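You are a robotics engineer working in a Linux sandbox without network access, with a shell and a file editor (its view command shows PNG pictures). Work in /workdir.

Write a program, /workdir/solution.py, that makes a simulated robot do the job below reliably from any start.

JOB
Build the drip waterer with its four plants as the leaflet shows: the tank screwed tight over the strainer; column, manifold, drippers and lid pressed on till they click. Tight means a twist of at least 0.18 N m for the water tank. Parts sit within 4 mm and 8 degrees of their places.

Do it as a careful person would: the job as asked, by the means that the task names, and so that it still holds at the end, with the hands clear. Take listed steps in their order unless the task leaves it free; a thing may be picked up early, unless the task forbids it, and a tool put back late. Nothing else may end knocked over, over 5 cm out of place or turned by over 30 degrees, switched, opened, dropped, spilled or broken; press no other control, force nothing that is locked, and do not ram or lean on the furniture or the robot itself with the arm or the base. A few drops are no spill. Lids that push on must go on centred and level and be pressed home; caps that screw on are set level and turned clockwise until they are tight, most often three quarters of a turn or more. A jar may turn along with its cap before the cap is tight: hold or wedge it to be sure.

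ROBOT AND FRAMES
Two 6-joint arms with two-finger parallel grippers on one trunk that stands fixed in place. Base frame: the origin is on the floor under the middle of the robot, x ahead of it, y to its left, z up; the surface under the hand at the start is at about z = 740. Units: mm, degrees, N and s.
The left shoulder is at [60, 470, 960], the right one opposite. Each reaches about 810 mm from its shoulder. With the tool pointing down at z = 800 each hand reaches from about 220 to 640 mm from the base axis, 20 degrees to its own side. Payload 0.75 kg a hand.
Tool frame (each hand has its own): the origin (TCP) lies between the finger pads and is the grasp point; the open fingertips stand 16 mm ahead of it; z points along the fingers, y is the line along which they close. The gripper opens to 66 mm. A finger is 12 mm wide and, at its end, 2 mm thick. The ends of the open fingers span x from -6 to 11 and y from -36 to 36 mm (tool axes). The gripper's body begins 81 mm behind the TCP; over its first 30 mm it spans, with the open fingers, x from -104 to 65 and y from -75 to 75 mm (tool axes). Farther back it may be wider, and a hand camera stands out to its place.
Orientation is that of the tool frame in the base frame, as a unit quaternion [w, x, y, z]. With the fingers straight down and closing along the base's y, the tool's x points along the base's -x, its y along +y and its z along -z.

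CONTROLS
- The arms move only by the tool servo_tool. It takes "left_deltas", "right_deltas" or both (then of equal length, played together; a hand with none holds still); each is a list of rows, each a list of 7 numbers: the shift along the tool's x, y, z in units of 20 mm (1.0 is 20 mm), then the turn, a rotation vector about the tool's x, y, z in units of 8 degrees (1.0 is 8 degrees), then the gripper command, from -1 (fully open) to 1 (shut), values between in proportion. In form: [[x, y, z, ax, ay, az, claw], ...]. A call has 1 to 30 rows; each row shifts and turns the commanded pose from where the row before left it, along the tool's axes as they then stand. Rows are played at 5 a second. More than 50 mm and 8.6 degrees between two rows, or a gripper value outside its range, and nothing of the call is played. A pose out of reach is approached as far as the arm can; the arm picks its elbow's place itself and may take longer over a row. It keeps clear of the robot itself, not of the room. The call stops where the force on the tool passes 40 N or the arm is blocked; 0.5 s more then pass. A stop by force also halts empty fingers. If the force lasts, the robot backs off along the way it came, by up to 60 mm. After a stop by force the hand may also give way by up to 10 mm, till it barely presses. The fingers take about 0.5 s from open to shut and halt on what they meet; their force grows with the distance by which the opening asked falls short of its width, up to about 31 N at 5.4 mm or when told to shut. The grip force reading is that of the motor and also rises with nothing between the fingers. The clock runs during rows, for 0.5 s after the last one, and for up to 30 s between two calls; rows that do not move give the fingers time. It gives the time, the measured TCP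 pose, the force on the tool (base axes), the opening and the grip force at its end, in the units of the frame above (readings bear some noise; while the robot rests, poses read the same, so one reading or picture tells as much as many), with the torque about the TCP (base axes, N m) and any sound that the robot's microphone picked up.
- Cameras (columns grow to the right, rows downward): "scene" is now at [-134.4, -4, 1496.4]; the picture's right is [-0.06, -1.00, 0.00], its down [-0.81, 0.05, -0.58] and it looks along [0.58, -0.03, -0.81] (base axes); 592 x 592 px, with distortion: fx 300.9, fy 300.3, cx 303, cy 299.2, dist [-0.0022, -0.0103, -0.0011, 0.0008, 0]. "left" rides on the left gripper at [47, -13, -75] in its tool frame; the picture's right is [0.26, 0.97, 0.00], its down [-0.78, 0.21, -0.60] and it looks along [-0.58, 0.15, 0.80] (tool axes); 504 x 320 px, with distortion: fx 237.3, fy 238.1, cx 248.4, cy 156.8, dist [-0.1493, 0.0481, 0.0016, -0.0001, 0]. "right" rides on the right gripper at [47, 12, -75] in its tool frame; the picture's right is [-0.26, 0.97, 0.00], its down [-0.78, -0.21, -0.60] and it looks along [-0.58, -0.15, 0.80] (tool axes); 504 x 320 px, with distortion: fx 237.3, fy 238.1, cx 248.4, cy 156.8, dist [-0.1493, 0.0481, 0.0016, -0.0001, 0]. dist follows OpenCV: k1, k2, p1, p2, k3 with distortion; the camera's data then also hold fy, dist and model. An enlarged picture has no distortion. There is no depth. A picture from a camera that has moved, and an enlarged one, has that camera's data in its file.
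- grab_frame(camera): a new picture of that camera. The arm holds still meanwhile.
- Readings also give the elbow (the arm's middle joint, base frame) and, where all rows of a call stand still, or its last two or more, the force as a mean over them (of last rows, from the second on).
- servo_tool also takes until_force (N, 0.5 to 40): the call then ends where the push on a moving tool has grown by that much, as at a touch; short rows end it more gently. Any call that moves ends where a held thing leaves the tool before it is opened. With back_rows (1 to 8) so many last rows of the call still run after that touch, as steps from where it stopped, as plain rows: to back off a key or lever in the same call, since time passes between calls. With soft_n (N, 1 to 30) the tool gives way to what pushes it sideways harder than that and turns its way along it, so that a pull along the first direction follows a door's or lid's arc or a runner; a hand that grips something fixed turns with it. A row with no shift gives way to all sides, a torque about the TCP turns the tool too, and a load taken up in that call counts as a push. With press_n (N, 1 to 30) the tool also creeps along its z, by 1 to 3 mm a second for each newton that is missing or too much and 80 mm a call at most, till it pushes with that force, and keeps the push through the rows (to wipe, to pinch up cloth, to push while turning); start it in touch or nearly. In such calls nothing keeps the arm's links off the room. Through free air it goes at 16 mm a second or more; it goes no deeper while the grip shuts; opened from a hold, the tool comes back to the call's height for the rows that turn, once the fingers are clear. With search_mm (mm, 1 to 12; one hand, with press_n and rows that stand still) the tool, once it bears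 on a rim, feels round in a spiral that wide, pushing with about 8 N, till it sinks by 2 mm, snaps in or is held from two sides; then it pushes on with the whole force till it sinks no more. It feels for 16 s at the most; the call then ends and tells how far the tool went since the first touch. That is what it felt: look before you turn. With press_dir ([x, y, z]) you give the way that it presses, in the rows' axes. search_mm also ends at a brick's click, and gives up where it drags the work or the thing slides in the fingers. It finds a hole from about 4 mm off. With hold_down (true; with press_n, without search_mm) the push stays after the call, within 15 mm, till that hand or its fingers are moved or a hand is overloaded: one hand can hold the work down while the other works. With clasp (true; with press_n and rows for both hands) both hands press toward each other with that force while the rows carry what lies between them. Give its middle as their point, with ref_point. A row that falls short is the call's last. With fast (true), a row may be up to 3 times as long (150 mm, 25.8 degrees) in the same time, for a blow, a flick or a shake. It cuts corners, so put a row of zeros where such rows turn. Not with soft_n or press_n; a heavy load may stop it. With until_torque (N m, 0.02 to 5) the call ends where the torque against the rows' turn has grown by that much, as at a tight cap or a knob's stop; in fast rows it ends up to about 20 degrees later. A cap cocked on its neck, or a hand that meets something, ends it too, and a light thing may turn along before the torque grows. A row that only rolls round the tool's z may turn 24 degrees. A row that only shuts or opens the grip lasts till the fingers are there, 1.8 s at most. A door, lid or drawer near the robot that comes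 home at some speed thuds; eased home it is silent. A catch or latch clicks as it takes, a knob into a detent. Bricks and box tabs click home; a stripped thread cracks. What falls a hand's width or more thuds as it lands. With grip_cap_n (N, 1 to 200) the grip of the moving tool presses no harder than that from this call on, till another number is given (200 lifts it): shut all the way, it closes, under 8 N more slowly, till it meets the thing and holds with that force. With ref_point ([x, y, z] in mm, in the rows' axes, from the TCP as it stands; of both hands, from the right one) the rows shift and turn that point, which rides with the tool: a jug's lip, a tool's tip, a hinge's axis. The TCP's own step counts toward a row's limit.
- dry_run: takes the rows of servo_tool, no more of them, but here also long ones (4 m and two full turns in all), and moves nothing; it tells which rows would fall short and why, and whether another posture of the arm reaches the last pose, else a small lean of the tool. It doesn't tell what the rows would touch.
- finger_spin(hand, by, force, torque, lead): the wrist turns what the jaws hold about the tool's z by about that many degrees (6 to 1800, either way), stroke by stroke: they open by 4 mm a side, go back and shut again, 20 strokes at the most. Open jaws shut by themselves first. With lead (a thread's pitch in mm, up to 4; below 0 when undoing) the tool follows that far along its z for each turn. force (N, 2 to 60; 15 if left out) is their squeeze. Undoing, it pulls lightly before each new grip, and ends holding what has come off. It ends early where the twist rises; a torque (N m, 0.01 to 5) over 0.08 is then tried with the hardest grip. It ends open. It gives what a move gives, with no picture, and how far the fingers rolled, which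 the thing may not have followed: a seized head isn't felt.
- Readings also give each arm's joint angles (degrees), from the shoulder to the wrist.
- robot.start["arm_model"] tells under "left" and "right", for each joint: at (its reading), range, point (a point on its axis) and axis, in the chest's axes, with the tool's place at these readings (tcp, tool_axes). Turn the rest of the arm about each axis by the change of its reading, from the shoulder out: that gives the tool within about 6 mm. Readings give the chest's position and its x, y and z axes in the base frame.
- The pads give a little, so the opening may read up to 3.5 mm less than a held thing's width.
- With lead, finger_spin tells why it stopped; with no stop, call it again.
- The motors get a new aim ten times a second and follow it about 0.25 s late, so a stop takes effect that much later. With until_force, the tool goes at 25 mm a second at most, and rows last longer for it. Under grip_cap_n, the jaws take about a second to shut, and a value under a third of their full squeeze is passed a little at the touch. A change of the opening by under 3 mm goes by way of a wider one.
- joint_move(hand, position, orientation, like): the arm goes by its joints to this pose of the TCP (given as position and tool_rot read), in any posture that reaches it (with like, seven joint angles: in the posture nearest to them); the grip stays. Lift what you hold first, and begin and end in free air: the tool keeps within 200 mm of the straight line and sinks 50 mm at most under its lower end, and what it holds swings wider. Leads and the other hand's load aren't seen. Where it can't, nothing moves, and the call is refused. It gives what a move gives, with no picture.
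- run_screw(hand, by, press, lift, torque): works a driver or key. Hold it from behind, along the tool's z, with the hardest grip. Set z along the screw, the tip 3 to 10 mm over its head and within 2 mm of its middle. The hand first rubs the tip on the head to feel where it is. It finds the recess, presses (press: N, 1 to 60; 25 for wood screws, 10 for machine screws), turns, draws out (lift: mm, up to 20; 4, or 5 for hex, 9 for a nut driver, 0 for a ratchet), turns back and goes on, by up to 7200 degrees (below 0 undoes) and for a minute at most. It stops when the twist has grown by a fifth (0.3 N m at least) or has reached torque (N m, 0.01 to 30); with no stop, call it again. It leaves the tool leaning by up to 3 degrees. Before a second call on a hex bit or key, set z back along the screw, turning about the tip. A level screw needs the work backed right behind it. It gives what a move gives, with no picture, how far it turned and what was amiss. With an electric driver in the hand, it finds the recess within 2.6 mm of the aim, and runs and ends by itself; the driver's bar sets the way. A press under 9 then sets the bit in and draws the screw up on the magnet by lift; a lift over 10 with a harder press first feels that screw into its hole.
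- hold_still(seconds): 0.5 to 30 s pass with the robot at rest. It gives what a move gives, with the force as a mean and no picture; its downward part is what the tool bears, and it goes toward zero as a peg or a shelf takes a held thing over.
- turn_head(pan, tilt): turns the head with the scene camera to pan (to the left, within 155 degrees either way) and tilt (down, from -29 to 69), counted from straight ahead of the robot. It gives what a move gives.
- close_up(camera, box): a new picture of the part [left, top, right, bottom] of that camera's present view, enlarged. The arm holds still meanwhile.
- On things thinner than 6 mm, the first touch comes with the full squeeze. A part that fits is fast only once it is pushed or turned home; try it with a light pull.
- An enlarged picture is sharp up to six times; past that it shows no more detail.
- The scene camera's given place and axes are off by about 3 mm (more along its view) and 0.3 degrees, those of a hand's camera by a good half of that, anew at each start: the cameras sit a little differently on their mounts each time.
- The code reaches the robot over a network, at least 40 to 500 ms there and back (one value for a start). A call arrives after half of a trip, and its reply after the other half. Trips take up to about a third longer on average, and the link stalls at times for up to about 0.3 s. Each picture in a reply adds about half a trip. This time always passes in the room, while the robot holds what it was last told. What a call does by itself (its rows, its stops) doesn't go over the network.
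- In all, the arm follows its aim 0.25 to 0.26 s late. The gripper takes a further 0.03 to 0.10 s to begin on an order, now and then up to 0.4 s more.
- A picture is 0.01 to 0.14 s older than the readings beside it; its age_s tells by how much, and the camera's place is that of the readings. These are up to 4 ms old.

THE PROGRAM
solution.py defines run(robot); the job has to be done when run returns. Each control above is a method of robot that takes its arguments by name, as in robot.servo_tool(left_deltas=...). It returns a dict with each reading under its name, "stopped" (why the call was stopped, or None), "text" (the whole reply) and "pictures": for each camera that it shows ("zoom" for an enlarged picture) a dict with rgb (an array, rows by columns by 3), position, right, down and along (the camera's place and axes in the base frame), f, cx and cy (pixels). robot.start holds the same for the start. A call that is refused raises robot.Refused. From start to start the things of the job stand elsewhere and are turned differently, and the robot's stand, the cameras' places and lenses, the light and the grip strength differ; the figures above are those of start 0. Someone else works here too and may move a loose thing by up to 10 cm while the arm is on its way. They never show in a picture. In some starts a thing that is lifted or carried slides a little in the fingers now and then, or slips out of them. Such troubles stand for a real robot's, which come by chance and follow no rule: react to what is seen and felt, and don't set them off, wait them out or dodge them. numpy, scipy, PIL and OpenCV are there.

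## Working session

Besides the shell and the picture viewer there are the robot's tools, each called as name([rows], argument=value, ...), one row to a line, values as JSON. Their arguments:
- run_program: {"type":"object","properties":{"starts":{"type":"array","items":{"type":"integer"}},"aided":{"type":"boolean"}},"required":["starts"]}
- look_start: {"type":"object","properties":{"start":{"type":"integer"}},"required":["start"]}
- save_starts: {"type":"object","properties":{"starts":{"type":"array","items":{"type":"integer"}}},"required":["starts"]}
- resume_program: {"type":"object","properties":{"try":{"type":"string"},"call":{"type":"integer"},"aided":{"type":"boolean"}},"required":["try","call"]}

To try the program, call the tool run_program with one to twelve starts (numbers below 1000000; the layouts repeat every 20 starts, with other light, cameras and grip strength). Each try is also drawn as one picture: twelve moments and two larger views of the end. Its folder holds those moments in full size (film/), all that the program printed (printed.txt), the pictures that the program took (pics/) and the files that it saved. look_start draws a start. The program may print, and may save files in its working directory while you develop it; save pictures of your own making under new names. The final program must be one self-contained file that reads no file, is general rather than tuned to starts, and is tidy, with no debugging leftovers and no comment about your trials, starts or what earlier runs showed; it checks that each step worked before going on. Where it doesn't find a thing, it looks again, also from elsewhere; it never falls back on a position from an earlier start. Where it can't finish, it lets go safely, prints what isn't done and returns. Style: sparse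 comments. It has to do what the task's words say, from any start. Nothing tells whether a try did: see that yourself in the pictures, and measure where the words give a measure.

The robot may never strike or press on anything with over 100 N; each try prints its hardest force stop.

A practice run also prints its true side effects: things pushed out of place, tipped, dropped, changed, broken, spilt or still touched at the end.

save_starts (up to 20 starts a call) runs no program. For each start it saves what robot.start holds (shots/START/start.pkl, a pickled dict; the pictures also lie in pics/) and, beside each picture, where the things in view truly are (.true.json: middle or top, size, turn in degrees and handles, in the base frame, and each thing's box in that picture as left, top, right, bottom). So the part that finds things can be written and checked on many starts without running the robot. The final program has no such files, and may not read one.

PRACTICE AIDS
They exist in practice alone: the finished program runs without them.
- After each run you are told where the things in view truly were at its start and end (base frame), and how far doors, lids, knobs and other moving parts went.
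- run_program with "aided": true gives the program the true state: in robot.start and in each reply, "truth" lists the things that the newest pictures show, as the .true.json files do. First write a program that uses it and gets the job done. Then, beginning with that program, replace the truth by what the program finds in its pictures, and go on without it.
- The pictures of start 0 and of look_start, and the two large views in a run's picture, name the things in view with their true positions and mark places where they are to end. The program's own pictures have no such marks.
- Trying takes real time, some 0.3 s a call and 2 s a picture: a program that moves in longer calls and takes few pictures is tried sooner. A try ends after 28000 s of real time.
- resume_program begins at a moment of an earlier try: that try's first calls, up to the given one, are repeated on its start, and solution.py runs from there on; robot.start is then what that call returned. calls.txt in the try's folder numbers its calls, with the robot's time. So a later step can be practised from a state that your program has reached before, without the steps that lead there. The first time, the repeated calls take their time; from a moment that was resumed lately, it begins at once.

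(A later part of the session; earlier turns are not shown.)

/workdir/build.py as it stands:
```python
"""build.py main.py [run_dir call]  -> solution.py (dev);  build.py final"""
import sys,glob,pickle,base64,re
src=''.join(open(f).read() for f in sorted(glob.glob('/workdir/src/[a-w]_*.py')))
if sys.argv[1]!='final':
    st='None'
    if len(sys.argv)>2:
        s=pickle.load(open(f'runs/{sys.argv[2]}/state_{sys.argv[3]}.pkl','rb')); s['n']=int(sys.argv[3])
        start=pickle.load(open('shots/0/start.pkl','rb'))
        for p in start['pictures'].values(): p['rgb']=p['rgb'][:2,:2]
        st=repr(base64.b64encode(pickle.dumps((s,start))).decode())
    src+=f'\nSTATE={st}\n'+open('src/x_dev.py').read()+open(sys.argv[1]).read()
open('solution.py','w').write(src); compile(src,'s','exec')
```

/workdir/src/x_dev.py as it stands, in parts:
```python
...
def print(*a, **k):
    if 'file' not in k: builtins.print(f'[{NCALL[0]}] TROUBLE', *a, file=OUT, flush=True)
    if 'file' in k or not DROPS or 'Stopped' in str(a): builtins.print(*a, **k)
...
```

```bash
cd /workdir && sed -n 570,650p runs/032_start42/log.txt | grep -v "FIT\|confirm" | cut -c1-170; for r in 023_start15:2484 024_start20:305 030_start31:503; do f=runs/${r%:*}/log.txt; n=${r#*:}; echo "== $r"; sed -n "$((n-14)),$((n+8))p" $f | grep -v "FIT\|confirm" | cut -c1-170; done
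```

```text
[587] INSPECT tank [-0.1  0.1  3.5][ 0.1 -0.3  0. ] inhand  crown [-0.4  0.1  0. ][ 0.  0. -0.] t 1013.7
[588]   mv r 15 [526.2 -16.9 919.1] err [-0.2 -0.6 -0.5][-0.2 -0.1  0.1] q [ 36.  39.  68.  43.  39. -57.] F [-4. -3. -1.] gap 66.0
[590]   press 3 z 914.7 err [-0.  -0.1 -0.8] [-0.  -0.2 -0. ] F [-12. -18.   4.] 0.24 gap 52.9 M [0.32 0.08] head 14.2
[591]   press 1.5 z 915.0 err [-0.  -0.   0.2] [-0. -0.  0.] F [-3. -4.  0.] 0.25 gap 52.9 M [ 0.28 -0.19] head 14.1
[594] INSPECT tank [-0.3  0.1  3. ][ 0.1 -0.1  0. ] inhand  crown [-0.4  0.1  0. ][ 0.  0. -0.] t 1027.4
[595]   mv r 15 [527.1 -16.5 918.2] err [ 0.8 -0.3 -0.9][-0.2  0.  -0. ] q [ 36.  40.  68.  42.  39. -56.] F [-2. -1. -0.] gap 66.0
[596]   mv r 1 [526.  -16.1 919.1] err [-0.4  0.1  0.9][-0.1 -0.2  0.2] q [ 36.  39.  68.  42.  39. -56.] F [ 2.  2. -3.] gap 66.0
[598]   press 3 z 915.6 err [-0.1 -0.1 -0.1] [-0.1 -0.1 -0.3] F [20. 14. -1.] 0.23 gap 52.9 M [0.15 0.32] head 66.2
[599]   press 3 z 915.5 err [ 0.4  0.  -0.2] [-0.1  0.   0.3] F [19. 13.  0.] 0.26 gap 52.9 M [-0.1  0.4] head 59.3
[600]   press 3 z 915.5 err [ 0.2 -0.  -0.3] [-0.1  0.1 -0.1] F [18. 15. -0.] 0.13 gap 52.9 M [-0.07  0.42] head 51.4
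[601]   press 3 z 915.4 err [ 0.6 -0.2 -0.4] [-0.2  0.  -0.2] F [14. 12.  2.] 0.0 gap 52.9 M [-0.27  0.47] head 43.8
[602]   press 3 z 914.9 err [ 0.2 -0.5 -0.9] [ 0.  -0.1 -0.2] F [-12. -14.   4.] 0.11 gap 52.9 M [ 0.31 -0.03] head 36.3
[603]   press 3 z 914.8 err [ 0.2 -0.4 -0.9] [-0. -0.  0.] F [-12. -15.   4.] 0.19 gap 52.9 M [ 0.31 -0.1 ] head 29.1
[604]   press 3 z 914.9 err [ 0.2 -0.6 -0.9] [0.1 0.  0. ] F [-11. -15.   3.] 0.19 gap 52.9 M [ 0.4  -0.12] head 21.7
[605]   press 3 z 914.6 err [ 0.3 -0.4 -1.2] [ 0.  -0.2  0. ] F [-12. -16.   2.] 0.26 gap 52.9 M [ 0.39 -0.15] head 14.1
[605] FEEL False [ 0.   -0.02  0.01 -0.12 -0.25 -0.14 -0.06 -0.06  0.01]
[606]   press 1.5 z 914.8 err [-0.   0.   0.2] [-0.   0.  -0.1] F [-2. -4.  0.] 0.24 gap 52.9 M [ 0.32 -0.22] head 14.0
[609] INSPECT tank [-0.1  0.1  2.5][ 0.2 -0.3  0. ] inhand  crown [-0.4  0.1  0. ][ 0.   0.  -0.1] t 1048.3
[610]   mv r 15 [526.3 -15.8 919.3] err [0.  0.4 0.8][ 0.1 -0.2  0.4] q [ 36.  40.  68.  43.  39. -57.] F [ 0. -0.  2.] gap 66.0
[612]   press 3 z 915.8 err [ 0.2 -0.   0. ] [0.1 0.1 0.1] F [19. 13. -1.] 0.27 gap 52.9 M [-0.06  0.35] head 67.0
[613]   press 3 z 915.8 err [-0.2 -0.4 -0. ] [ 0.  -0.   0.3] F [19. 15. -0.] 0.19 gap 52.9 M [-0.07  0.32] head 59.6
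[614]   press 3 z 915.7 err [ 0.1 -0.2 -0.1] [-0.1 -0.  -0.1] F [19. 14. -1.] 0.15 gap 52.9 M [-0.1   0.36] head 51.6
[615]   press 3 z 915.4 err [ 0.2 -0.3 -0.4] [-0.2  0.1  0. ] F [17. 16.  1.] 0.02 gap 52.9 M [-0.19  0.35] head 44.2
[616]   press 3 z 914.9 err [ 0.1 -0.6 -0.9] [ 0.1 -0.2 -0.1] F [-13. -15.   4.] 0.1 gap 52.9 M [ 0.32 -0.04] head 36.6
[617]   press 3 z 915.0 err [ 0.4 -0.3 -0.8] [ 0.  -0.1 -0.1] F [-10. -14.   5.] 0.16 gap 52.9 M [ 0.29 -0.13] head 29.2
[618]   press 3 z 915.0 err [ 0.3 -0.7 -0.8] [ 0.1 -0.1  0.2] F [-11. -16.   4.] 0.25 gap 52.9 M [ 0.37 -0.2 ] head 22.0
[619]   press 3 z 914.8 err [ 0.4 -0.4 -1. ] [ 0.  -0.4  0.1] F [-12. -16.   3.] 0.34 gap 52.9 M [ 0.32 -0.1 ] head 14.3
[619] FEEL False [ 0.04 -0.07  0.02  0.02 -0.01 -0.03  0.06  0.08]
[620]   press 1.5 z 915.1 err [0.2 0.  0.3] [ 0.   0.  -0.2] F [3. 3. 0.] 0.21 gap 52.9 M [ 0.27 -0.07] head 14.1
[623] INSPECT tank [-0.1  0.2  2. ][ 0.2 -0.3 -0. ] inhand  crown [-0.4  0.1  0. ][ 0.   0.  -0.1] t 1067.8
[624]   mv r 15 [526.9 -16.8 917.8] err [ 0.6 -0.6 -0.2][-0.1 -0.2 -0. ] q [ 36.  40.  68.  43.  39. -57.] F [4. 3. 0.] gap 66.0
[625]   mv r 1 [526.8 -16.7 918.1] err [ 0.4 -0.3  0.2][ 0.1  0.1 -0.1] q [ 36.  39.  68.  43.  39. -57.] F [-4. -4. -2.] gap 66.0
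[627]   press 3 z 914.4 err [-0.4 -0.1  0. ] [-0.3 -0.   0. ] F [20. 14.  0.] 0.23 gap 52.9 M [0.08 0.28] head 66.6
[628]   press 3 z 914.1 err [-0.  -0.1 -0.3] [-0.2 -0.   0.1] F [18. 13. -0.] 0.27 gap 52.9 M [-0.13  0.39] head 59.2
[629]   press 3 z 914.2 err [-0.1 -0.5 -0.2] [-0.1 -0.1 -0. ] F [18. 14. -1.] 0.15 gap 52.9 M [0.05 0.23] head 51.5
[630]   press 3 z 913.9 err [-0.  -0.2 -0.5] [-0.2  0.  -0.1] F [15. 12. -1.] 0.03 gap 52.9 M [0.   0.11] head 44.0
[631]   press 3 z 913.8 err [-0.1 -0.5 -0.6] [-0.1 -0.1 -0. ] F [-10. -14.   4.] 0.15 gap 52.9 M [ 0.27 -0.06] head 36.6
[632]   press 3 z 913.5 err [-0.1 -0.3 -1. ] [-0.1 -0.3 -0.2] F [-11. -14.   5.] 0.19 gap 52.9 M [0.29 0.01] head 28.8
[633]   press 3 z 913.5 err [ 0.4 -0.4 -0.9] [-0.1  0.1  0.1] F [-11. -16.   3.] 0.27 gap 52.9 M [ 0.34 -0.24] head 21.7
[634]   press 3 z 913.3 err [-0.1 -0.5 -1.1] [-0.1 -0.2 -0. ] F [-10. -16.   4.] 0.28 gap 52.9 M [0.32 0.05] head 14.0
[634] FEEL False [-0.02  0.05  0.01  0.02  0.04  0.02  0.05 -0.02]
[635]   press 1.5 z 913.5 err [ 0.1 -0.   0.2] [-0. -0. -0.] F [-3. -6.  0.] 0.31 gap 52.9 M [ 0.36 -0.23] head 14.0
[638] INSPECT tank [-0.2  0.1  1.5][ 0.  -0.1 -0. ] inhand  crown [-0.4  0.1  0. ][ 0.   0.  -0.1] t 1088.8
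[639]   mv r 15 [524.3 -17.3 917.5] err [-1.9 -1.  -0.1][-0.2  0.2 -0. ] q [ 36.  39.  69.  43.  39. -57.] F [-15.  -9.  -3.] gap 66.0
[640]   mv r 1 [525.5 -16.9 916. ] err [-0.5 -0.6 -1.5][-0.2  0.2 -0.1] q [ 36.  40.  68.  43.  39. -56.] F [-11.  -8.  -3.] gap 66.0
[641]   mv r 1 [527.8 -15.4 920.5] err [1.6 0.8 3.2][ 0.1 -0.6  0.2] q [ 36.  40.  68.  42.  39. -57.] F [10.  8.  2.] gap 66.0
[642]   mv r 1 [525.6 -16.5 916.8] err [-0.7 -0.3 -1.1][0.  0.1 0.1] q [ 36.  40.  68.  43.  39. -57.] F [-3. -2. -2.] gap 66.0
[644]   press 3 z 913.2 err [-0.  -0.2 -0. ] [ 0.1 -0.  -0. ] F [20. 13. -1.] 0.27 gap 52.9 M [-0.09  0.47] head 66.4
[645]   press 3 z 913.3 err [ 0.2 -0.1  0.1] [ 0.   0.1 -0. ] F [19. 14. -1.] 0.25 gap 52.9 M [0.   0.31] head 59.0
[646]   press 3 z 913.0 err [ 0.3 -0.2 -0.3] [-0.1  0.1 -0.1] F [19. 14.  1.] 0.14 gap 52.9 M [-0.05  0.36] head 51.3
[647]   press 3 z 912.8 err [ 0.6  0.1 -0.4] [ 0.1 -0.1 -0.3] F [13. 11.  3.] 0.04 gap 52.9 M [-0.32  0.54] head 43.6
[648]   press 3 z 912.5 err [ 0.2 -0.3 -0.7] [-0.   0.1 -0.2] F [-10. -13.   3.] 0.15 gap 52.9 M [ 0.25 -0.05] head 36.3
[649]   press 3 z 912.6 err [ 0.5 -0.3 -0.7] [0.1 0.  0.1] F [-12. -15.   4.] 0.23 gap 52.9 M [ 0.29 -0.09] head 29.1
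[650]   press 3 z 912.3 err [ 0.4 -0.2 -0.9] [ 0.  -0.1 -0.2] F [-12. -18.   4.] 0.24 gap 52.9 M [0.3  0.04] head 21.3
[651]   press 3 z 912.3 err [-0.1 -0.6 -0.9] [ 0.1 -0.2 -0.3] F [-11. -17.   4.] 0.26 gap 52.9 M [0.31 0.03] head 13.7
[651] FEEL False [ 0.04 -0.01 -0.01  0.02  0.04  0.04 -0.01 -0.02]
[652]   press 1.5 z 912.5 err [ 0.1 -0.1  0.2] [ 0.  -0.  -0.2] F [4. 5. 1.] 0.04 gap 52.9 M [0.12 0.06] head 13.5
[655] INSPECT tank [-0.2  0.1  1. ][ 0. -0.  0.] inhand  crown [-0.4  0.1  0. ][ 0.   0.  -0.1] t 1112.6
[656]   mv r 15 [526.2 -15.6 917.5] err [0.  0.6 0.5][ 0.  -0.2  0. ] q [ 36.  40.  68.  43.  39. -57.] F [6. 4. 2.] gap 66.0
[658]   press 3 z 914.2 err [0.4 0.  0.1] [-0.1 -0.1 -0.1] F [19. 14. -0.] 0.27 gap 52.7 M [-0.12  0.36] head 66.5
[659]   press 3 z 914.0 err [-0.   0.1 -0. ] [ 0.  -0.1  0.1] F [20. 14. -0.] 0.19 gap 52.7 M [-0.13  0.38] head 59.3
[660]   press 3 z 913.9 err [ 0.4 -0.1 -0.1] [ 0.  -0.1 -0.4] F [21. 15. -1.] 0.11 gap 52.7 M [-0.03  0.35] head 51.3
[661]   press 3 z 913.8 err [ 0.3 -0.2 -0.2] [-0.1  0.  -0.1] F [18. 16.  1.] 0.07 gap 52.7 M [-0.12  0.32] head 44.1
[662]   press 3 z 913.5 err [ 0.3 -0.2 -0.5] [-0.  -0.2 -0.3] F [ -9. -13.   3.] 0.28 gap 52.7 M [ 0.62 -0.28] head 36.3
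[663]   press 3 z 913.5 err [ 0.3 -0.2 -0.5] [ 0.1 -0.4  0. ] F [-4. -6.  6.] 0.34 gap 52.7 M [0.39 0.03] head 34.7
[664]   press 3 z 913.4 err [ 0.2 -0.5 -0.7] [ 0.1 -0.4  0.1] F [ -8. -13.   4.] 0.39 gap 52.7 M [ 0.48 -0.1 ] head 33.0
[665]   press 3 z 913.3 err [ 0.1 -0.5 -0.7] [ 0.1 -0.4  0.3] F [ -8. -13.   3.] 0.42 gap 52.7 M [ 0.47 -0.1 ] head 31.3
[666]   press 3 z 913.4 err [ 0.3 -0.3 -0.6] [ 0.1 -0.4  0.4] F [ -8. -12.   3.] 0.47 gap 52.7 M [ 0.52 -0.09] head 29.6
[667]   press 3 z 913.2 err [ 0.4 -0.2 -0.8] [ 0.1 -0.4  0. ] F [ -9. -15.   5.] 0.54 gap 52.7 M [ 0.54 -0.07] head 27.3
[667] FEEL True [ 0.02 -0.07 -0.04  0.05  0.15  0.2   0.23  0.24  0.28  0.34]
[668]   press 1.5 z 913.5 err [0.1 0.1 0.2] [-0.1 -0.1  0. ] F [ 9. 12.  2.] -0.02 gap 52.7 M [-0.07  0.28] head 27.2
[671] INSPECT tank [-0.2 -0.   0.6][-0.  0. -0.] inhand  crown [-0.4  0.   0. ][ 0.   0.  -0.1] t 1133.6
[672]   mv r 9 [526.  -16.8 969.7] err [-0.5 -0.2 -0.5][-0.1 -0.1 -0. ] q [ 49.  33.  69. -24.  36.  42.] F [ 2.  2. -3.] gap 66.0
[675] INSPECT tank [ 0.  -0.   0.5][ 0.  -0.1  0. ] inhand  crown [-0.4  0.2  0. ][ 0.   0.  -0.4] t 1137.7
== 023_start15:2484
[1136] FEEL False [0.33 0.31 0.21 0.08 0.13 0.36 0.45 0.52]
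[1137] !! servo_tool 2646.9 ['stops so far: 4, the hardest at 40 N']
[1138] !! servo_tool 2648.4 ['stops so far: 4, the hardest at 40 N']
[1140] INSPECT tank [ 0.3 -0.2  0.3][ 0.   0.1 -0. ] inhand  crown [-0.2  0.1  0. ][ 0.   0.  -0.8] t 2648.4
[1141] !! servo_tool 2653.5 ['stops so far: 4, the hardest at 40 N']
[1141]   mv r 14 [504.6   0.  918.4] err [ 0.9 -0.4  2. ][ 0.  -0.1 -0.1] q [ 36.  41.  66.  49.  43. -64.] F [-12.  -7.  -2.] gap 66.0
[1142] !! servo_tool 2654.9 ['stops so far: 4, the hardest at 40 N']
[1142]   mv r 1 [504.   -0.5 914.5] err [ 0.2 -0.8 -2. ][-0.1  0.1 -0.2] q [ 36.  41.  66.  49.  43. -64.] F [-11.  -8.  -1.] gap 66.0
[1143] !! servo_tool 2656.2 ['stops so far: 4, the hardest at 40 N']
[1143]   mv r 1 [504.3  -0.1 916.3] err [ 0.6 -0.4  0.2][ 0.   0.  -0.1] q [ 36.  41.  66.  49.  43. -64.] F [-4. -2. -4.] gap 66.0
[1144] !! servo_tool 2657.6 ['stops so far: 4, the hardest at 40 N']
[1144]   mv r 1 [504.    0.5 916.6] err [0.2 0.2 0.3][ 0.1 -0.1  0. ] q [ 36.  41.  66.  49.  43. -64.] F [ 4.  3. -2.] gap 66.0
[1145] !! servo_tool 2659.2 ['stops so far: 4, the hardest at 40 N']
[1146] !! servo_tool 2660.4 ['heard: pop', 'stops so far: 4, the hardest at 40 N']
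[1146]   press 0 z 913.2 err [-0.6  0.6 -0.2] [-0.2 -1.2  1.5] F [18. 12. -0.] 0.9 gap 51.5
[1146] FEEL True [0.31 0.21 0.08 0.13 0.36 0.45 0.52 0.9 ]
[1147] !! servo_tool 2661.4 ['stops so far: 4, the hardest at 40 N']
[1148] !! servo_tool 2663.0 ['stops so far: 4, the hardest at 40 N']
[1150] INSPECT tank [-0.1 -0.   0.4][-0.   0.2  0. ] inhand  crown [-0.2  0.2  0. ][0.  0.  0.9] t 2663.0
[1151] !! servo_tool 2667.0 ['stops so far: 4, the hardest at 40 N']
[1151]   mv r 9 [502.7   1.7 973. ] err [ 0.4 -0.4  1.8][ 0.2 -0.1  0. ] q [ 37.  35.  66.  40.  43. -51.] F [-7. -5. -5.] gap 66.0
== 024_start20:305
[296]   mv r 1 [525.   55.2 915.3] err [ 1.8 -0.9  2.3][ 0.1 -0.5 -0.3] q [ 51.  45.  62. -22.  24.  25.] F [ 1. -0.  2.] gap 14.6
[297]   mv r 1 [523.2  56.1 912.8] err [ 0.2 -0.3 -0.2][-0.  -0.1 -0.2] q [ 51.  45.  62. -23.  24.  26.] F [ -9. -10.  -1.] gap 14.6
[297] ALIGN dripper [ 0.6 -0.4 29. ][-0.3 -0.7 -0.3] inhand [0.4 0.1 1.3][-0.2  0.4  0.3] crown [-0.8  0.6  0. ][0. 0. 0.] t 590.6
[298]   press 0.0 z 895.6 err [ 1.  -0.3 -0.9] [-0.1 -0.2 -0.4] F [-6. -6.  5.] -0.12 gap 14.6
[299]   press 0 z 892.2 err [0.8 0.3 0.6] [ 0.3 -0.4 -0.4] F [2. 3. 6.] -0.13 gap 14.6
[300]   press 0 z 890.9 err [0.5 0.4 2.7] [ 0.3 -0.3 -0.3] F [1. 3. 6.] -0.15 gap 14.6
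[301]   press 0.0 z 885.9 err [ 0.1  0.3 -1. ] [-0.  -0.2 -0.2] F [-6. -6.  5.] -0.18 gap 14.6
[302]   press 0 z 880.8 err [ 0.1  0.3 -1.1] [ 0.1 -0.  -0.4] F [-3. -2.  4.] -0.21 gap 14.6
[303]   press 0 z 878.3 err [0.4 0.6 1.5] [ 0.2 -0.2 -0.3] F [-0.  3.  7.] -0.15 gap 14.6
[304]   press 0.0 z 872.6 err [ 0.4  0.2 -1.7] [ 0.  -0.  -0.3] F [-6. -6.  4.] -0.14 gap 14.6
[305]   press 0 z 872.6 err [0.6 0.6 1.1] [ 0.2 -0.1 -0.2] F [ 7. 14. -5.] -0.14 gap 14.6
[306] !! servo_tool 604.6 ['heard: snap']
[306]   press 2.5 z 871.5 err [-0.4 -0.2  0. ] [ 0.2 -0.  -0.1] F [ 3.  5. -3.] 0.21 gap 14.6
[306] LOWER dripper [-0.4 -0.1  0. ][ 0.2 -0.  -0.1] inhand [0.4 0.1 1.3][-0.2  0.4  0.3] crown [-0.8  0.6  0. ][0. 0. 0.] t 604.6
[307] !! servo_tool 605.8 ['heard: pop']
[309]   mv r 6 [525.4  57.  917.4] err [1.7 0.4 0.1][-0.1 -0.1 -0.2] q [ 51.  45.  61. -22.  24.  25.] F [ 8. 11. -2.] gap 28.6
[312] INSPECT dripper [-1.3  0.3  1.6][ 0.4  1.7 -0. ] inhand  crown [-0.8  0.6  0. ][0. 0. 0.] t 610.4
[312] TROUBLE dripper: the dripper is not home
[313] CHECKPOINT trouble
[314]   mv l 14 [ 339.6  469.3 1009.6] err [-0.4 -0.8 -0.4][-0.   0.1 -0.2] q [  1. -15. 116.   0.  77.   0.] F [-1. -1. -1.] gap 65.9
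[315]   jump 619.8 [ 0.01  0.67  0.    0.5  -0.03 -0.13 -0.01] [  1. -16.   0. 116.   0.  78.   0.]
[316]   mv r 25 [ 337.9 -468.2 1008.4] err [-2.1  1.7 -1.6][ 0.2 -0.1  0.1] q [ -1. -16. 117.   1.  78.  -3.] F [ 3.  0. -0.] gap 28.6
== 030_start31:503
[408] PLAN dripper left w14.4 c0.2 [522.  59. 885.] head -40 lean 40 q [42. 35. 81. -1. 23.  5.] cost 0.1 -> [522.  59. 883.] head -40 lean 40 q [42. 36. 81. -1. 23.  5.]
[409]   mv l 19 [495.7  80.  928.4] err [ 1.  -1.8  2.1][-0.3 -0.1  0.1] q [42. 26. 89. -2. 25.  6.] F [ 1. -1.  0.] gap 28.1
[410]   mv r 19 [389.3 -60.4 950.1] err [ 0.2 -0.4 -0.4][-0.  -0.2 -0. ] q [53. 18. 95. -8. 37.  3.] F [ -8. -10.  -4.] gap 65.5
[413]   mv l 7 [521.5  58.2 900.9] err [-1.9  0.1 -0.2][ 0.   0.1 -0.1] q [42. 34. 79. -1. 26.  4.] F [-7.  7. -2.] gap 28.1
[415]   mv l 6 [522.7  57.5 884.7] err [-0.5 -0.8  0.6][-0.1 -0.3 -0.2] q [41. 36. 79.  1. 25.  3.] F [ 7. -6.  1.] gap 28.1
[417] GRASP dripper [ 0.4 -0.4  1.3][ 0.5  1.  -0. ] inhand [0. 0. 0.][0. 0. 0.] crown [-1.2  0.9  0. ][0.  0.  0.3] t 735.1
[418]   press 0.0 z 873.8 err [ 0.3 -0.1  3.4] [ 0.1 -0.3  0.1] F [ 17. -14.  -3.] 0.04 gap 14.5
[419]   press 2.5 z 870.8 err [0.6 0.1 0.4] [-0.1 -0.1  0. ] F [ 4. -5. -7.] -0.03 gap 14.5
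[420] !! servo_tool 739.4 ['heard: snap']
[420]   press 2.5 z 870.6 err [ 1.  -0.3  0.7] [-0.1 -0.2  0.2] F [-13.  11.   5.] -0.03 gap 14.5
[420] LOWER dripper [ 1.2 -0.4  0.2][-0.1 -0.2  0.2] inhand [0. 0. 0.][0. 0. 0.] crown [-1.2  0.9  0. ][0.  0.  0.3] t 739.4
[421] !! servo_tool 740.4 ['heard: pop']
[421]   press 1.5 z 870.8 err [0.1 0.1 0.3] [ 0.1 -0.1  0.1] F [-6.  6. -1.] 0.0 gap 14.5
[423]   mv l 6 [523.2  57.7 920.4] err [ 0.2 -0.7  4.1][-0.1 -0.3 -0.3] q [42. 33. 78. -1. 28.  4.] F [ 1.  0. -3.] gap 28.5
[426] INSPECT dripper [0.  0.1 0.3][0.1 0.1 0. ] inhand  crown [-0.9  0.1  0. ][0.  0.  0.2] t 744.5
[426] TROUBLE dripper: the dripper is not home
[427] CHECKPOINT trouble
[428]   mv l 20 [ 340.3  469.6 1011. ] err [ 0.3 -0.4  1. ][0.1 0.1 0.1] q [ -1. -14. 115.   2.  78.  -0.] F [5. 0. 0.] gap 28.5
[429]   jump 753.3 [ 0.03  0.69  0.    0.36  0.11 -0.03 -0.16] [ -1. -15.   0. 115.   2.  78.  -0.]
```

```bash
cd /workdir && sed -n 455,602p runs/031_start42/calls.txt | awk '{printf "%s:%s%s ", $1, substr($4,1,1), int($2)} END {print ""}'; head -3 runs/031_start42/calls.txt; ls runs/031_start42/pics | tail -80 | grep png | tr '\n' ' '
```

```text
455:s780 456:s781 457:s783 458:s784 459:s785 460:s787 461:s791 462:s796 463:c796 464:c796 465:c797 466:s800 467:s801 468:c802 469:c802 470:s804 471:s805 472:s807 473:s808 474:s810 475:s811 476:s812 477:s815 478:s816 479:s817 480:s820 481:c820 482:c821 483:s825 484:s828 485:c828 486:c828 487:s830 488:s832 489:s836 490:s837 491:s839 492:c839 493:c839 494:s844 495:s845 496:s846 497:s848 498:s849 499:s851 500:s852 501:s856 502:s858 503:s859 504:c859 505:c860 506:s865 507:s866 508:s867 509:s869 510:s870 511:s872 512:s873 513:s877 514:s879 515:s880 516:c880 517:c880 518:s885 519:s887 520:s888 521:s890 522:s891 523:s893 524:s894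 525:s898 526:s899 527:s901 528:c901 529:c902 530:s906 531:s908 532:s909 533:s911 534:s912 535:s914 536:s918 537:s919 538:s921 539:c921 540:c921 541:s926 542:s928 543:s929 544:s931 545:s935 546:s936 547:s938 548:c938 549:c938 550:s943 551:s944 552:s946 553:s950 554:s951 555:s953 556:c953 557:c953 558:s958 559:s959 560:s964 561:s965 562:s966 563:c966 564:c966 565:s971 566:s973 567:s977 568:s978 569:s980 570:c980 571:c980 572:s985 573:s987 574:s988 575:s992 576:s993 577:s995 578:c995 579:c995 580:s1001 581:s1002 582:s1004 583:s1005 584:s1009 585:s1010 586:s1012 587:c1012 588:c1012 589:s1018 590:s1019 591:s1021 592:s1022 593:s1026 594:s1027 595:s1029 596:c1029 597:c1029 598:s1035 599:s1036 600:s1038 601:s1042 602:s1043 
1 5.1 s servo_tool
2 5.9 s joint_move
3 8.9 s servo_tool
600_zoom.png 607_zoom.png 608_zoom.png 614_zoom.png 615_zoom.png 621_zoom.png 622_zoom.png 630_zoom.png 631_zoom.png 639_zoom.png 640_zoom.png 648_zoom.png 649_zoom.png 657_zoom.png 658_zoom.png 673_zoom.png 674_zoom.png 687_zoom.png 688_zoom.png 702_zoom.png 703_zoom.png 717_zoom.png 718_zoom.png 735_zoom.png 736_zoom.png 738_zoom.png 739_zoom.png 740_zoom.png 743_zoom.png 744_zoom.png 746_zoom.png 748_zoom.png 752_zoom.png 753_zoom.png 754_zoom.png 761_zoom.png 762_zoom.png 780_zoom.png 781_zoom.png 782_zoom.png 
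```

```bash
cd /workdir && cat > t22.py <<'E'
import glob,json,sys,cv2,numpy as np
np.set_printoptions(suppress=True,precision=2,linewidth=200)
run=sys.argv[1]
fs=sorted(glob.glob(f'runs/{run}/pics/*_zoom.json'))
rows=[]
for f in fs:
    j=json.load(open(f)); rows.append((f,j))
print(rows[-1][1].keys())
for f,j in rows[-75:]:
    print(f.split('/')[-1], np.round(j['position']), round(j['f']))
E
python t22.py 031_start42 | awk 'NR==1 || /\[ ?3[0-9][0-9]\. +[0-9]/' | head -50
```

```text
dict_keys(['position', 'right', 'down', 'along', 'f', 'cx', 'cy', 'age_s'])
470_zoom.json [ 306.  159. 1018.] 554
474_zoom.json [ 306.  159. 1018.] 554
492_zoom.json [ 306.  159. 1018.] 555
512_zoom.json [ 321.  148. 1037.] 516
517_zoom.json [ 321.  148. 1037.] 516
530_zoom.json [ 321.  148. 1037.] 516
534_zoom.json [ 321.  148. 1037.] 516
542_zoom.json [ 321.  148. 1037.] 516
554_zoom.json [ 321.  148. 1037.] 516
566_zoom.json [ 321.  148. 1037.] 516
579_zoom.json [ 321.  148. 1037.] 516
590_zoom.json [ 321.  148. 1037.] 516
600_zoom.json [ 321.  148. 1037.] 515
608_zoom.json [ 321.  148. 1037.] 515
615_zoom.json [ 321.  148. 1037.] 515
622_zoom.json [ 321.  148. 1037.] 515
631_zoom.json [ 321.  148. 1037.] 515
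640_zoom.json [ 321.  148. 1037.] 515
649_zoom.json [ 321.  148. 1037.] 515
658_zoom.json [ 321.  148. 1037.] 515
674_zoom.json [ 321.  148. 1037.] 515
688_zoom.json [ 321.  148. 1037.] 515
703_zoom.json [ 321.  148. 1037.] 515
718_zoom.json [ 321.  148. 1037.] 515
736_zoom.json [ 321.  148. 1037.] 515
739_zoom.json [ 321.  148. 1037.] 516
753_zoom.json [ 320.  146. 1086.] 518
762_zoom.json [ 320.  147. 1086.] 516
781_zoom.json [ 320.  147. 1087.] 515
```

```bash
cd /workdir && cat > t22.py <<'E'
import cv2,numpy as np
ns=[517,530,534,542,554,566,579,590,600,608,615,622,631,640,649,658,674,688,703,718,736,739]
ims=[cv2.imread(f'runs/031_start42/pics/{n}_zoom.png') for n in ns]
g=[cv2.GaussianBlur(i.astype('float32'),(0,0),1.0) for i in ims]
out=[]
for k in range(1,len(ns)):
    d=np.clip(128+4*(g[k]-g[k-1]),0,255).astype('uint8')[::-1,::-1].copy()
    cv2.putText(d,f'{ns[k-1]}-{ns[k]}',(5,20),0,.7,(0,0,255),2); out.append(d)
out=[ims[3][::-1,::-1]]+out
while len(out)%4: out.append(out[0]*0)
m=np.vstack([np.hstack(out[i:i+4]) for i in range(0,len(out),4)])
cv2.imwrite('/tmp/diff.png',cv2.resize(m,None,fx=.8,fy=.8,interpolation=cv2.INTER_AREA))
E
python t22.py
```

```text
(no output)
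```

View /tmp/diff.png

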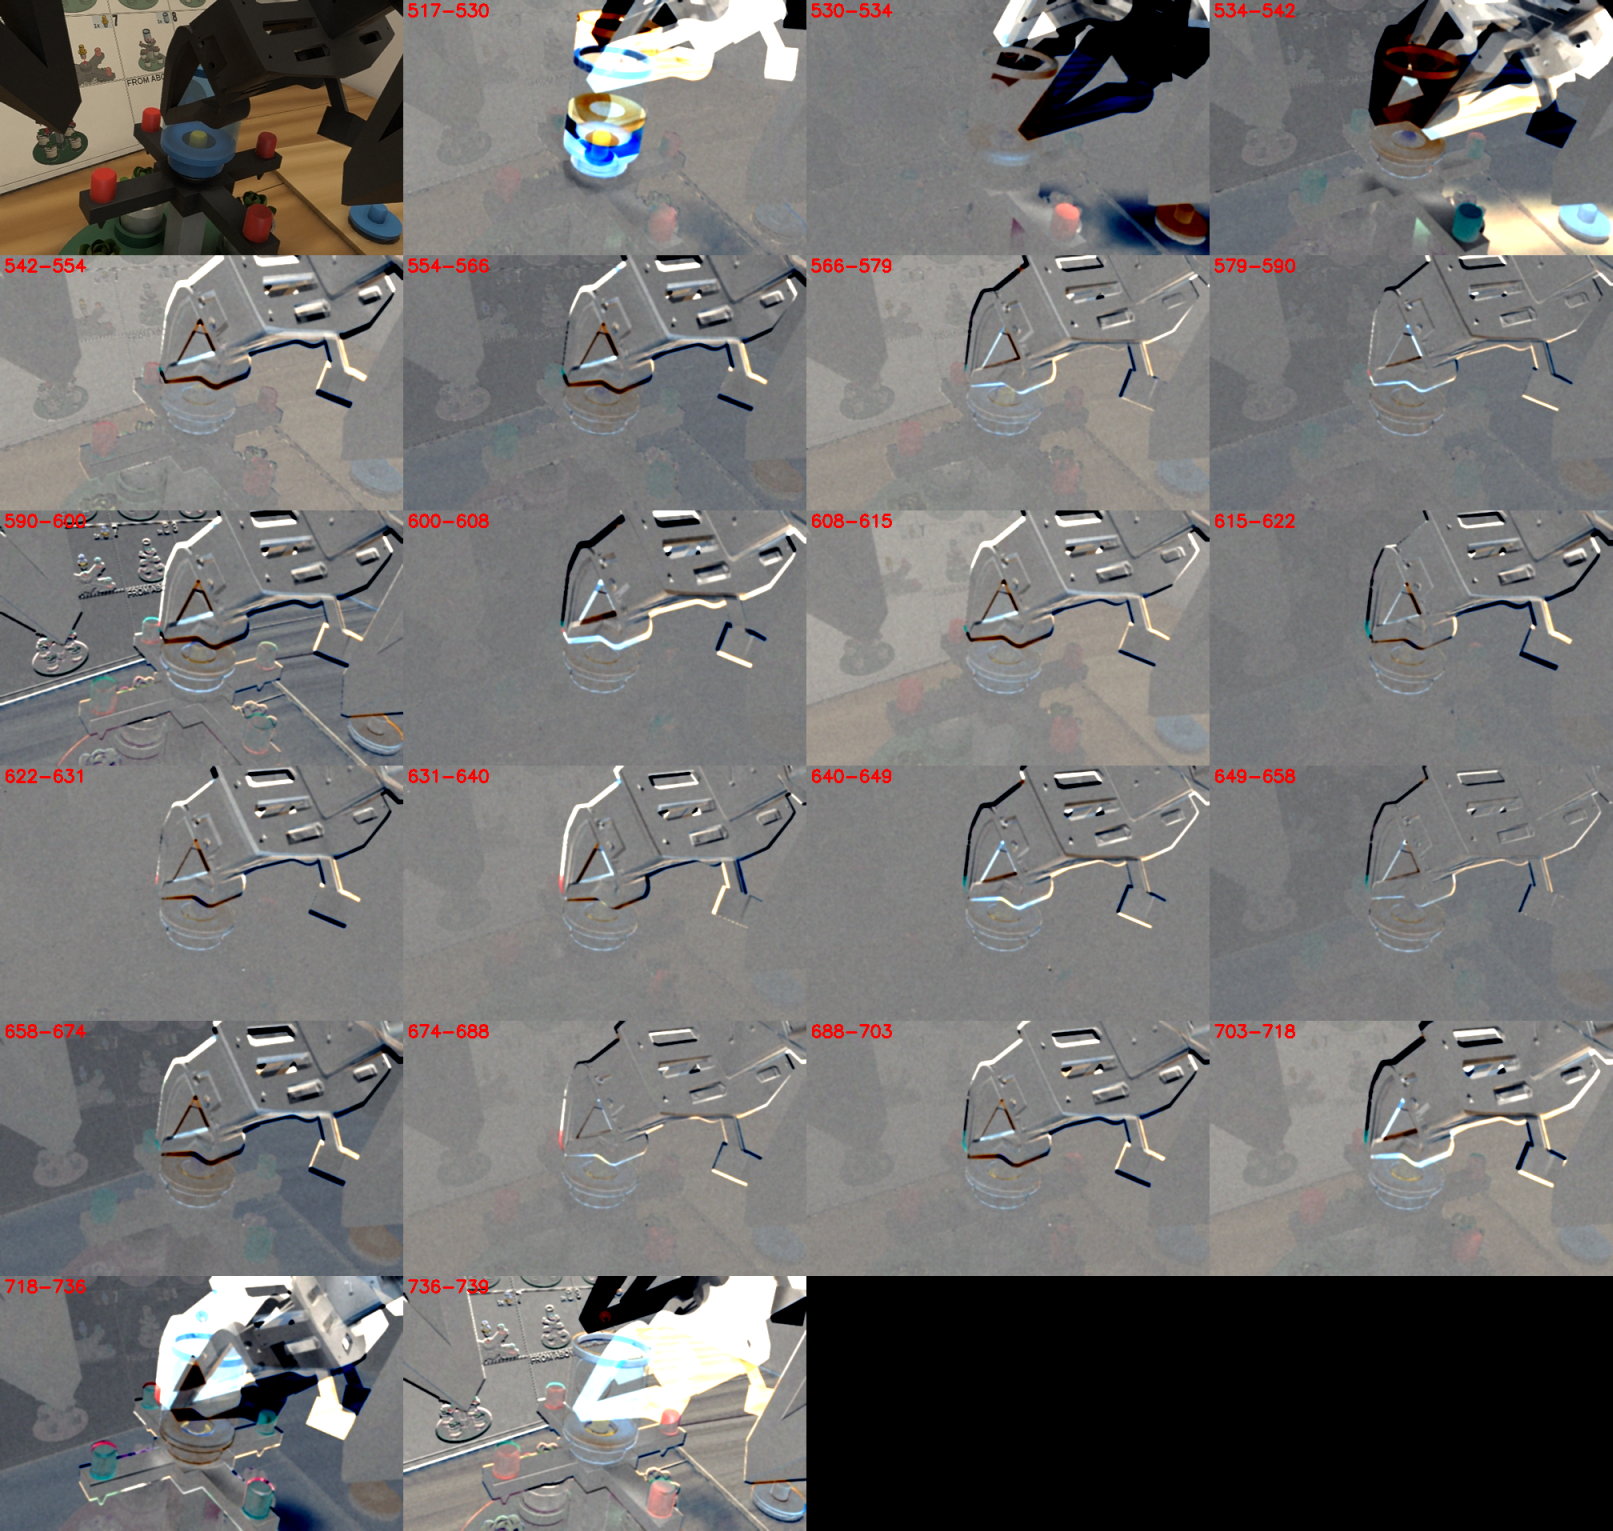

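```bash
cd /workdir && ls runs | sed -n '/^020/,/^022/p' | head; for f in runs/020*/log.txt runs/021*/log.txt; do echo == $f; grep -v "FIT\|confirm" $f | cut -c1-150 | tail -32; done; cat > solution.py <<'E'
def run(robot):
    s = robot.start
    print([l for l in s['text'].split('\n') if l.startswith(('heard', 'right_p', 'right_f', 'right_to', 'right_g', 'time'))])
E
```

```text
020_start3
021_start3
022_start10
== runs/020_start3/log.txt
[614]   mv r 15 [526.3 -14.3 917.2] err [ 0.2 -0.7  1.1][ 0.3 -0.1 -0. ] q [47. 40. 67. -6. 33. -2.] F [1. 1. 1.] gap 66.0
[615]   mv r 1 [525.1 -13.4 916.4] err [-1.   0.3 -0.9][-0.1  0.2 -0.2] q [47. 40. 67. -6. 34. -1.] F [-2. -2.  0.] gap 66.0
[616]   mv r 1 [525.6 -13.8 916.5] err [-0.4 -0.2  0.1][ 0.1  0.1 -0. ] q [47. 40. 67. -6. 34. -1.] F [-8. -8. -2.] gap 66.0
[618]   press 2 z 912.8 err [-0.1 -0.  -0.1] [-0.  0. -0.] F [-0. -1.  1.] 0.05 gap 52.6
[619]   press 5 z 912.7 err [-0.1 -0.1 -0.1] [-0.  0.  0.] F [5. 4. 5.] -0.02 gap 52.6
[620]   press 8 z 911.8 err [-0.2 -0.3 -0.9] [0.1 0.1 0.1] F [5. 5. 9.] -0.07 gap 52.6
[621]   press 11 z 911.8 err [-0.  -0.1 -0. ] [ 0. -0. -0.] F [-0. -1.  9.] -0.06 gap 52.6
[622]   press 14 z 911.7 err [-0.1  0.  -0. ] [-0.  -0.   0.1] F [12. 12. 18.] -0.05 gap 52.6
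[623]   press 17 z 911.8 err [ 0.1 -0.2  0. ] [ 0.2 -0.   0.2] F [13. 13. 20.] -0.08 gap 52.6
[624]   press 20 z 911.8 err [-0.2  0.1 -0. ] [-0.1 -0.1  0.1] F [ 3.  1. 20.] -0.1 gap 52.6
[625]   press 0 z 911.7 err [ 0.2 -0.1 -0. ] [-0.  -0.1  0. ] F [10.  8.  1.] -0.04 gap 52.6
[626]   press -2 z 911.8 err [ 0.1 -0.   0.1] [ 0.1 -0.  -0.1] F [12. 12. -0.] -0.01 gap 52.6
[627]   press -4 z 911.9 err [-0.   0.1  0. ] [ 0.1 -0.  -0. ] F [ 5.  7. -4.] 0.05 gap 52.6
[628]   press -6 z 912.9 err [0.  0.3 1.1] [ 0.1 -0.1  0. ] F [ 2.  3. -6.] -0.02 gap 52.6
[629]   press -8 z 913.7 err [0.6 0.3 0.8] [ 0.1 -0.2 -0. ] F [ 8.  8. -8.] -0.04 gap 52.6
[630]   press 0 z 914.2 err [ 0.2 -0.1  0.5] [ 0.1  0.1 -0.2] F [-2. -3. -4.] -0.05 gap 52.6
[631] END wall 1397 cpu 2
== runs/021_start3/log.txt
[614]   mv r 15 [525.9 -13.5 917.7] err [-0.2  0.1  1.6][ 0.1 -0.1  0.2] q [47. 40. 66. -6. 34. -2.] F [-6. -7. -1.] gap 66.0
[616]   press -2 z 914.3 err [ 0.2 -0.2 -1.8] [ 0.  -0.  -0.1] F [10.  9. -9.] 0.03 gap 52.6
[617]   press -4 z 918.0 err [0.1 0.4 1.8] [ 0.2 -0.3  0.5] F [  2.   3. -11.] 0.03 gap 52.6
[617] up 3.9282159294990606
[618]   press 0 z 915.6 err [-0.1  0.1  0.5] [-0.  -0.1 -0.4] F [2. 0. 3.] -0.02 gap 52.6
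[619]   press 0 z 913.8 err [0.5 0.6 0.7] [ 0.4 -0.3  0.1] F [5. 7. 7.] -0.04 gap 52.6
[620]   press 2 z 913.2 err [ 0.1 -0.1  0.1] [ 0.1 -0.1  0.2] F [-12. -13.   2.] 0.0 gap 52.6
[621]   press 5 z 913.1 err [0.1 0.3 0. ] [-0.  -0.  -0.2] F [-12. -15.   6.] 0.01 gap 52.6
[622]   press 8 z 913.0 err [-0.3 -0.6 -0.1] [ 0.1 -0.  -0. ] F [15. 16.  5.] -0.04 gap 52.6
[623]   press 11 z 913.0 err [-0.6 -0.4 -0.1] [ 0.  -0.1  0. ] F [-8. -9. 14.] -0.1 gap 52.6
[624]   press 14 z 913.0 err [-0.5 -0.1 -0.1] [-0.  -0.   0.1] F [-5. -7. 18.] 0.01 gap 52.6
[625]   press 17 z 913.0 err [-0.  -0.2 -0.1] [ 0.1  0.  -0.2] F [-7. -8. 20.] -0.02 gap 52.6
[626]   press -2 z 914.7 err [-0.3 -0.3 -0.3] [-0.3  0.1  0.5] F [ -5.  -6. -11.] 0.0 gap 52.6
[627]   press -2 z 916.0 err [ 0.4  0.6 -0.7] [ 0.1 -0.2 -0.3] F [21. 20. -3.] -0.08 gap 52.6
[628]   press -2 z 916.5 err [ 0.   0.2 -1.5] [-0.1 -0.2  0.1] F [  4.   4. -10.] 0.0 gap 52.6
[629]   press -4 z 920.6 err [0.5 0.  2.1] [ 0.3 -0.1 -0.2] F [13. 14. -6.] -0.02 gap 52.6
[629] up 6.4848452943138
[630]   press 0 z 916.8 err [ 0.  -0.2 -0.8] [-0.2  0.   0.1] F [-10. -13.   0.] 0.0 gap 52.6
[631]   press 0 z 916.4 err [0.6 1.  2.6] [ 0.2 -0.2  0.1] F [4. 4. 7.] -0.12 gap 52.6
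[632]   press 2 z 914.0 err [1.1 0.3 0.6] [ 0.5 -0.1 -0.4] F [6. 6. 8.] -0.08 gap 52.6
[633]   press 5 z 913.0 err [ 0.   0.9 -0.1] [ 0.  -0.3 -0.1] F [-5. -7.  5.] -0.06 gap 52.6
[634]   press 8 z 913.0 err [ 0.1 -0.  -0.1] [ 0.1 -0.   0. ] F [8. 9. 3.] -0.05 gap 52.6
[635]   press 11 z 913.0 err [-0.  -0.3 -0.1] [0.  0.1 0. ] F [13. 12. 13.] -0.11 gap 52.6
[636]   press 14 z 913.0 err [ 0.1 -0.  -0.1] [ 0.2 -0.1 -0.1] F [ 5.  4. 19.] -0.1 gap 52.6
[637]   press 17 z 913.0 err [ 0.1  0.1 -0.1] [ 0.2 -0.2 -0.1] F [ 5.  5. 24.] -0.14 gap 52.6
[638]   press 0 z 912.9 err [ 0.1 -0.3 -0. ] [ 0.1 -0.1 -0.2] F [9. 9. 1.] -0.02 gap 52.6
[639]   press -4 z 912.7 err [ 0.5  0.4 -0.2] [ 0.3 -0.2 -0.3] F [13. 13. -3.] -0.1 gap 52.6
[640]   press -6 z 913.2 err [0.6 0.4 0.5] [ 0.3 -0.2 -0.2] F [16. 18. -2.] -0.1 gap 52.6
[641]   press -8 z 914.1 err [0.5 0.1 0.9] [ 0.2 -0.2 -0.2] F [10. 10. -7.] -0.02 gap 52.6
[642]   press -10 z 915.0 err [0.4 0.3 0.9] [ 0.2 -0.1 -0.2] F [  4.   4. -10.] -0.06 gap 52.6
[643]   press 0 z 915.3 err [0.4 0.1 0.3] [ 0.2 -0.1 -0.2] F [ 8.  8. -1.] -0.03 gap 52.4
[644] END wall 81 cpu 1
```

resume_program(try="031_start42", call=672)

```text
start 42: the program ran to its end; ended at 1145 s after 0 calls; force stops 0; side effects: drip tank is still touched; picture: runs/033_start42/film.png
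truly, at the start (base frame, mm): potted jade plant middle [475.0, 350.0, 783.0], turned -90.0 degrees; potted jade plant middle [475.0, 270.0, 783.0], turned -90.0 degrees; potted jade plant middle [575.0, 350.0, 783.0], turned -90.0 degrees; potted jade plant middle [575.0, 270.0, 783.0], turned -90.0 degrees; yellow strainer middle [380.0, -435.0, 778.0], turned -97.0 degrees; square column middle [525.0, 195.0, 797.0], turned -90.0 degrees; cross manifold middle [541.0, -394.0, 768.0], turned -97.0 degrees; red dripper middle [404.0, -236.0, 772.0], turned -97.0 degrees; red dripper middle [398.0, -286.0, 772.0], turned -97.0 degrees; red dripper middle [392.0, -335.0, 772.0], turned -97.0 degrees; red dripper middle [386.0, -385.0, 772.0], turned -97.0 degrees; water tank middle [613.0, -262.0, 789.0], turned -97.0 degrees; tank lid middle [494.0, -247.0, 763.0], turned -97.0 degrees; waterer parts board middle [501.0, -349.0, 758.0], turned -97.0 degrees; waterer base middle [525.0, -15.0, 757.0], turned -90.0 degrees
truly, at the end (base frame, mm): potted jade plant middle [524.0, -84.0, 786.0], turned -36.0 degrees; potted jade plant middle [595.0, -15.0, 786.0], turned -83.0 degrees; potted jade plant middle [456.0, -14.0, 786.0], turned -65.0 degrees; potted jade plant middle [525.0, 55.0, 786.0], turned -50.0 degrees; yellow strainer middle [525.0, -14.0, 875.0], turned -138.0 degrees; square column middle [525.0, -14.0, 802.0], turned 178.0 degrees; cross manifold middle [525.0, -14.0, 855.0], turned -90.0 degrees; red dripper middle [455.0, -14.0, 858.0], turned -37.0 degrees; red dripper middle [524.0, -84.0, 858.0], turned -37.0 degrees; red dripper middle [525.0, 56.0, 857.0], turned -119.0 degrees; red dripper middle [595.0, -15.0, 858.0], turned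 -147.0 degrees; water tank middle [525.0, -14.0, 903.0], turned -31.0 degrees; tank lid middle [494.0, -247.0, 763.0], turned -97.0 degrees; waterer base middle [525.0, -14.0, 757.0], turned -90.0 degrees; waterer leaflet middle [830.0, -69.0, 873.0], turned -81.0 degrees; waterer pot board middle [525.0, 270.0, 754.0], turned -90.0 degrees
['time: 1144.5', 'right_position: [522.4, -18.9, 924.2]', 'right_tool_rot: [0.363, -0.292, 0.867, 0.177]', 'right_force: [17.1, 13.5, 0.8]', 'right_torque: [-0.03, 0.36, 0.18]', 'right_finger_gap: 51.3', 'right_grasp_force: 22.1']
```

resume_program(try="031_start42", call=677)

```text
start 42: the program ran to its end; ended at 1150 s after 0 calls; force stops 0; side effects: drip tank is still touched; picture: runs/034_start42/film.png
truly, at the start (base frame, mm): potted jade plant middle [475.0, 350.0, 783.0], turned -90.0 degrees; potted jade plant middle [475.0, 270.0, 783.0], turned -90.0 degrees; potted jade plant middle [575.0, 350.0, 783.0], turned -90.0 degrees; potted jade plant middle [575.0, 270.0, 783.0], turned -90.0 degrees; yellow strainer middle [380.0, -435.0, 778.0], turned -97.0 degrees; square column middle [525.0, 195.0, 797.0], turned -90.0 degrees; cross manifold middle [541.0, -394.0, 768.0], turned -97.0 degrees; red dripper middle [404.0, -236.0, 772.0], turned -97.0 degrees; red dripper middle [398.0, -286.0, 772.0], turned -97.0 degrees; red dripper middle [392.0, -335.0, 772.0], turned -97.0 degrees; red dripper middle [386.0, -385.0, 772.0], turned -97.0 degrees; water tank middle [613.0, -262.0, 789.0], turned -97.0 degrees; tank lid middle [494.0, -247.0, 763.0], turned -97.0 degrees; waterer parts board middle [501.0, -349.0, 758.0], turned -97.0 degrees; waterer base middle [525.0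, -15.0, 757.0], turned -90.0 degrees
truly, at the end (base frame, mm): potted jade plant middle [524.0, -84.0, 786.0], turned -36.0 degrees; potted jade plant middle [595.0, -15.0, 786.0], turned -83.0 degrees; potted jade plant middle [456.0, -14.0, 786.0], turned -65.0 degrees; potted jade plant middle [525.0, 55.0, 786.0], turned -50.0 degrees; yellow strainer middle [525.0, -14.0, 875.0], turned -138.0 degrees; square column middle [525.0, -14.0, 802.0], turned 178.0 degrees; cross manifold middle [525.0, -14.0, 855.0], turned -90.0 degrees; red dripper middle [455.0, -14.0, 857.0], turned -37.0 degrees; red dripper middle [524.0, -84.0, 858.0], turned -37.0 degrees; red dripper middle [525.0, 56.0, 858.0], turned -119.0 degrees; red dripper middle [595.0, -15.0, 858.0], turned -147.0 degrees; water tank middle [525.0, -14.0, 903.0], turned -41.0 degrees; tank lid middle [494.0, -247.0, 763.0], turned -97.0 degrees; waterer base middle [525.0, -14.0, 757.0], turned -90.0 degrees; waterer leaflet middle [830.0, -69.0, 873.0], turned -81.0 degrees; waterer pot board middle [525.0, 270.0, 754.0], turned -90.0 degrees
['time: 1149.6', 'right_position: [519.1, -17.1, 922.6]', 'right_tool_rot: [0.368, -0.221, 0.891, 0.15]', 'right_force: [0.2, -3.9, -7.4]', 'right_torque: [0.6, -0.14, 0.43]', 'right_finger_gap: 51.3', 'right_grasp_force: 22.1']
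```

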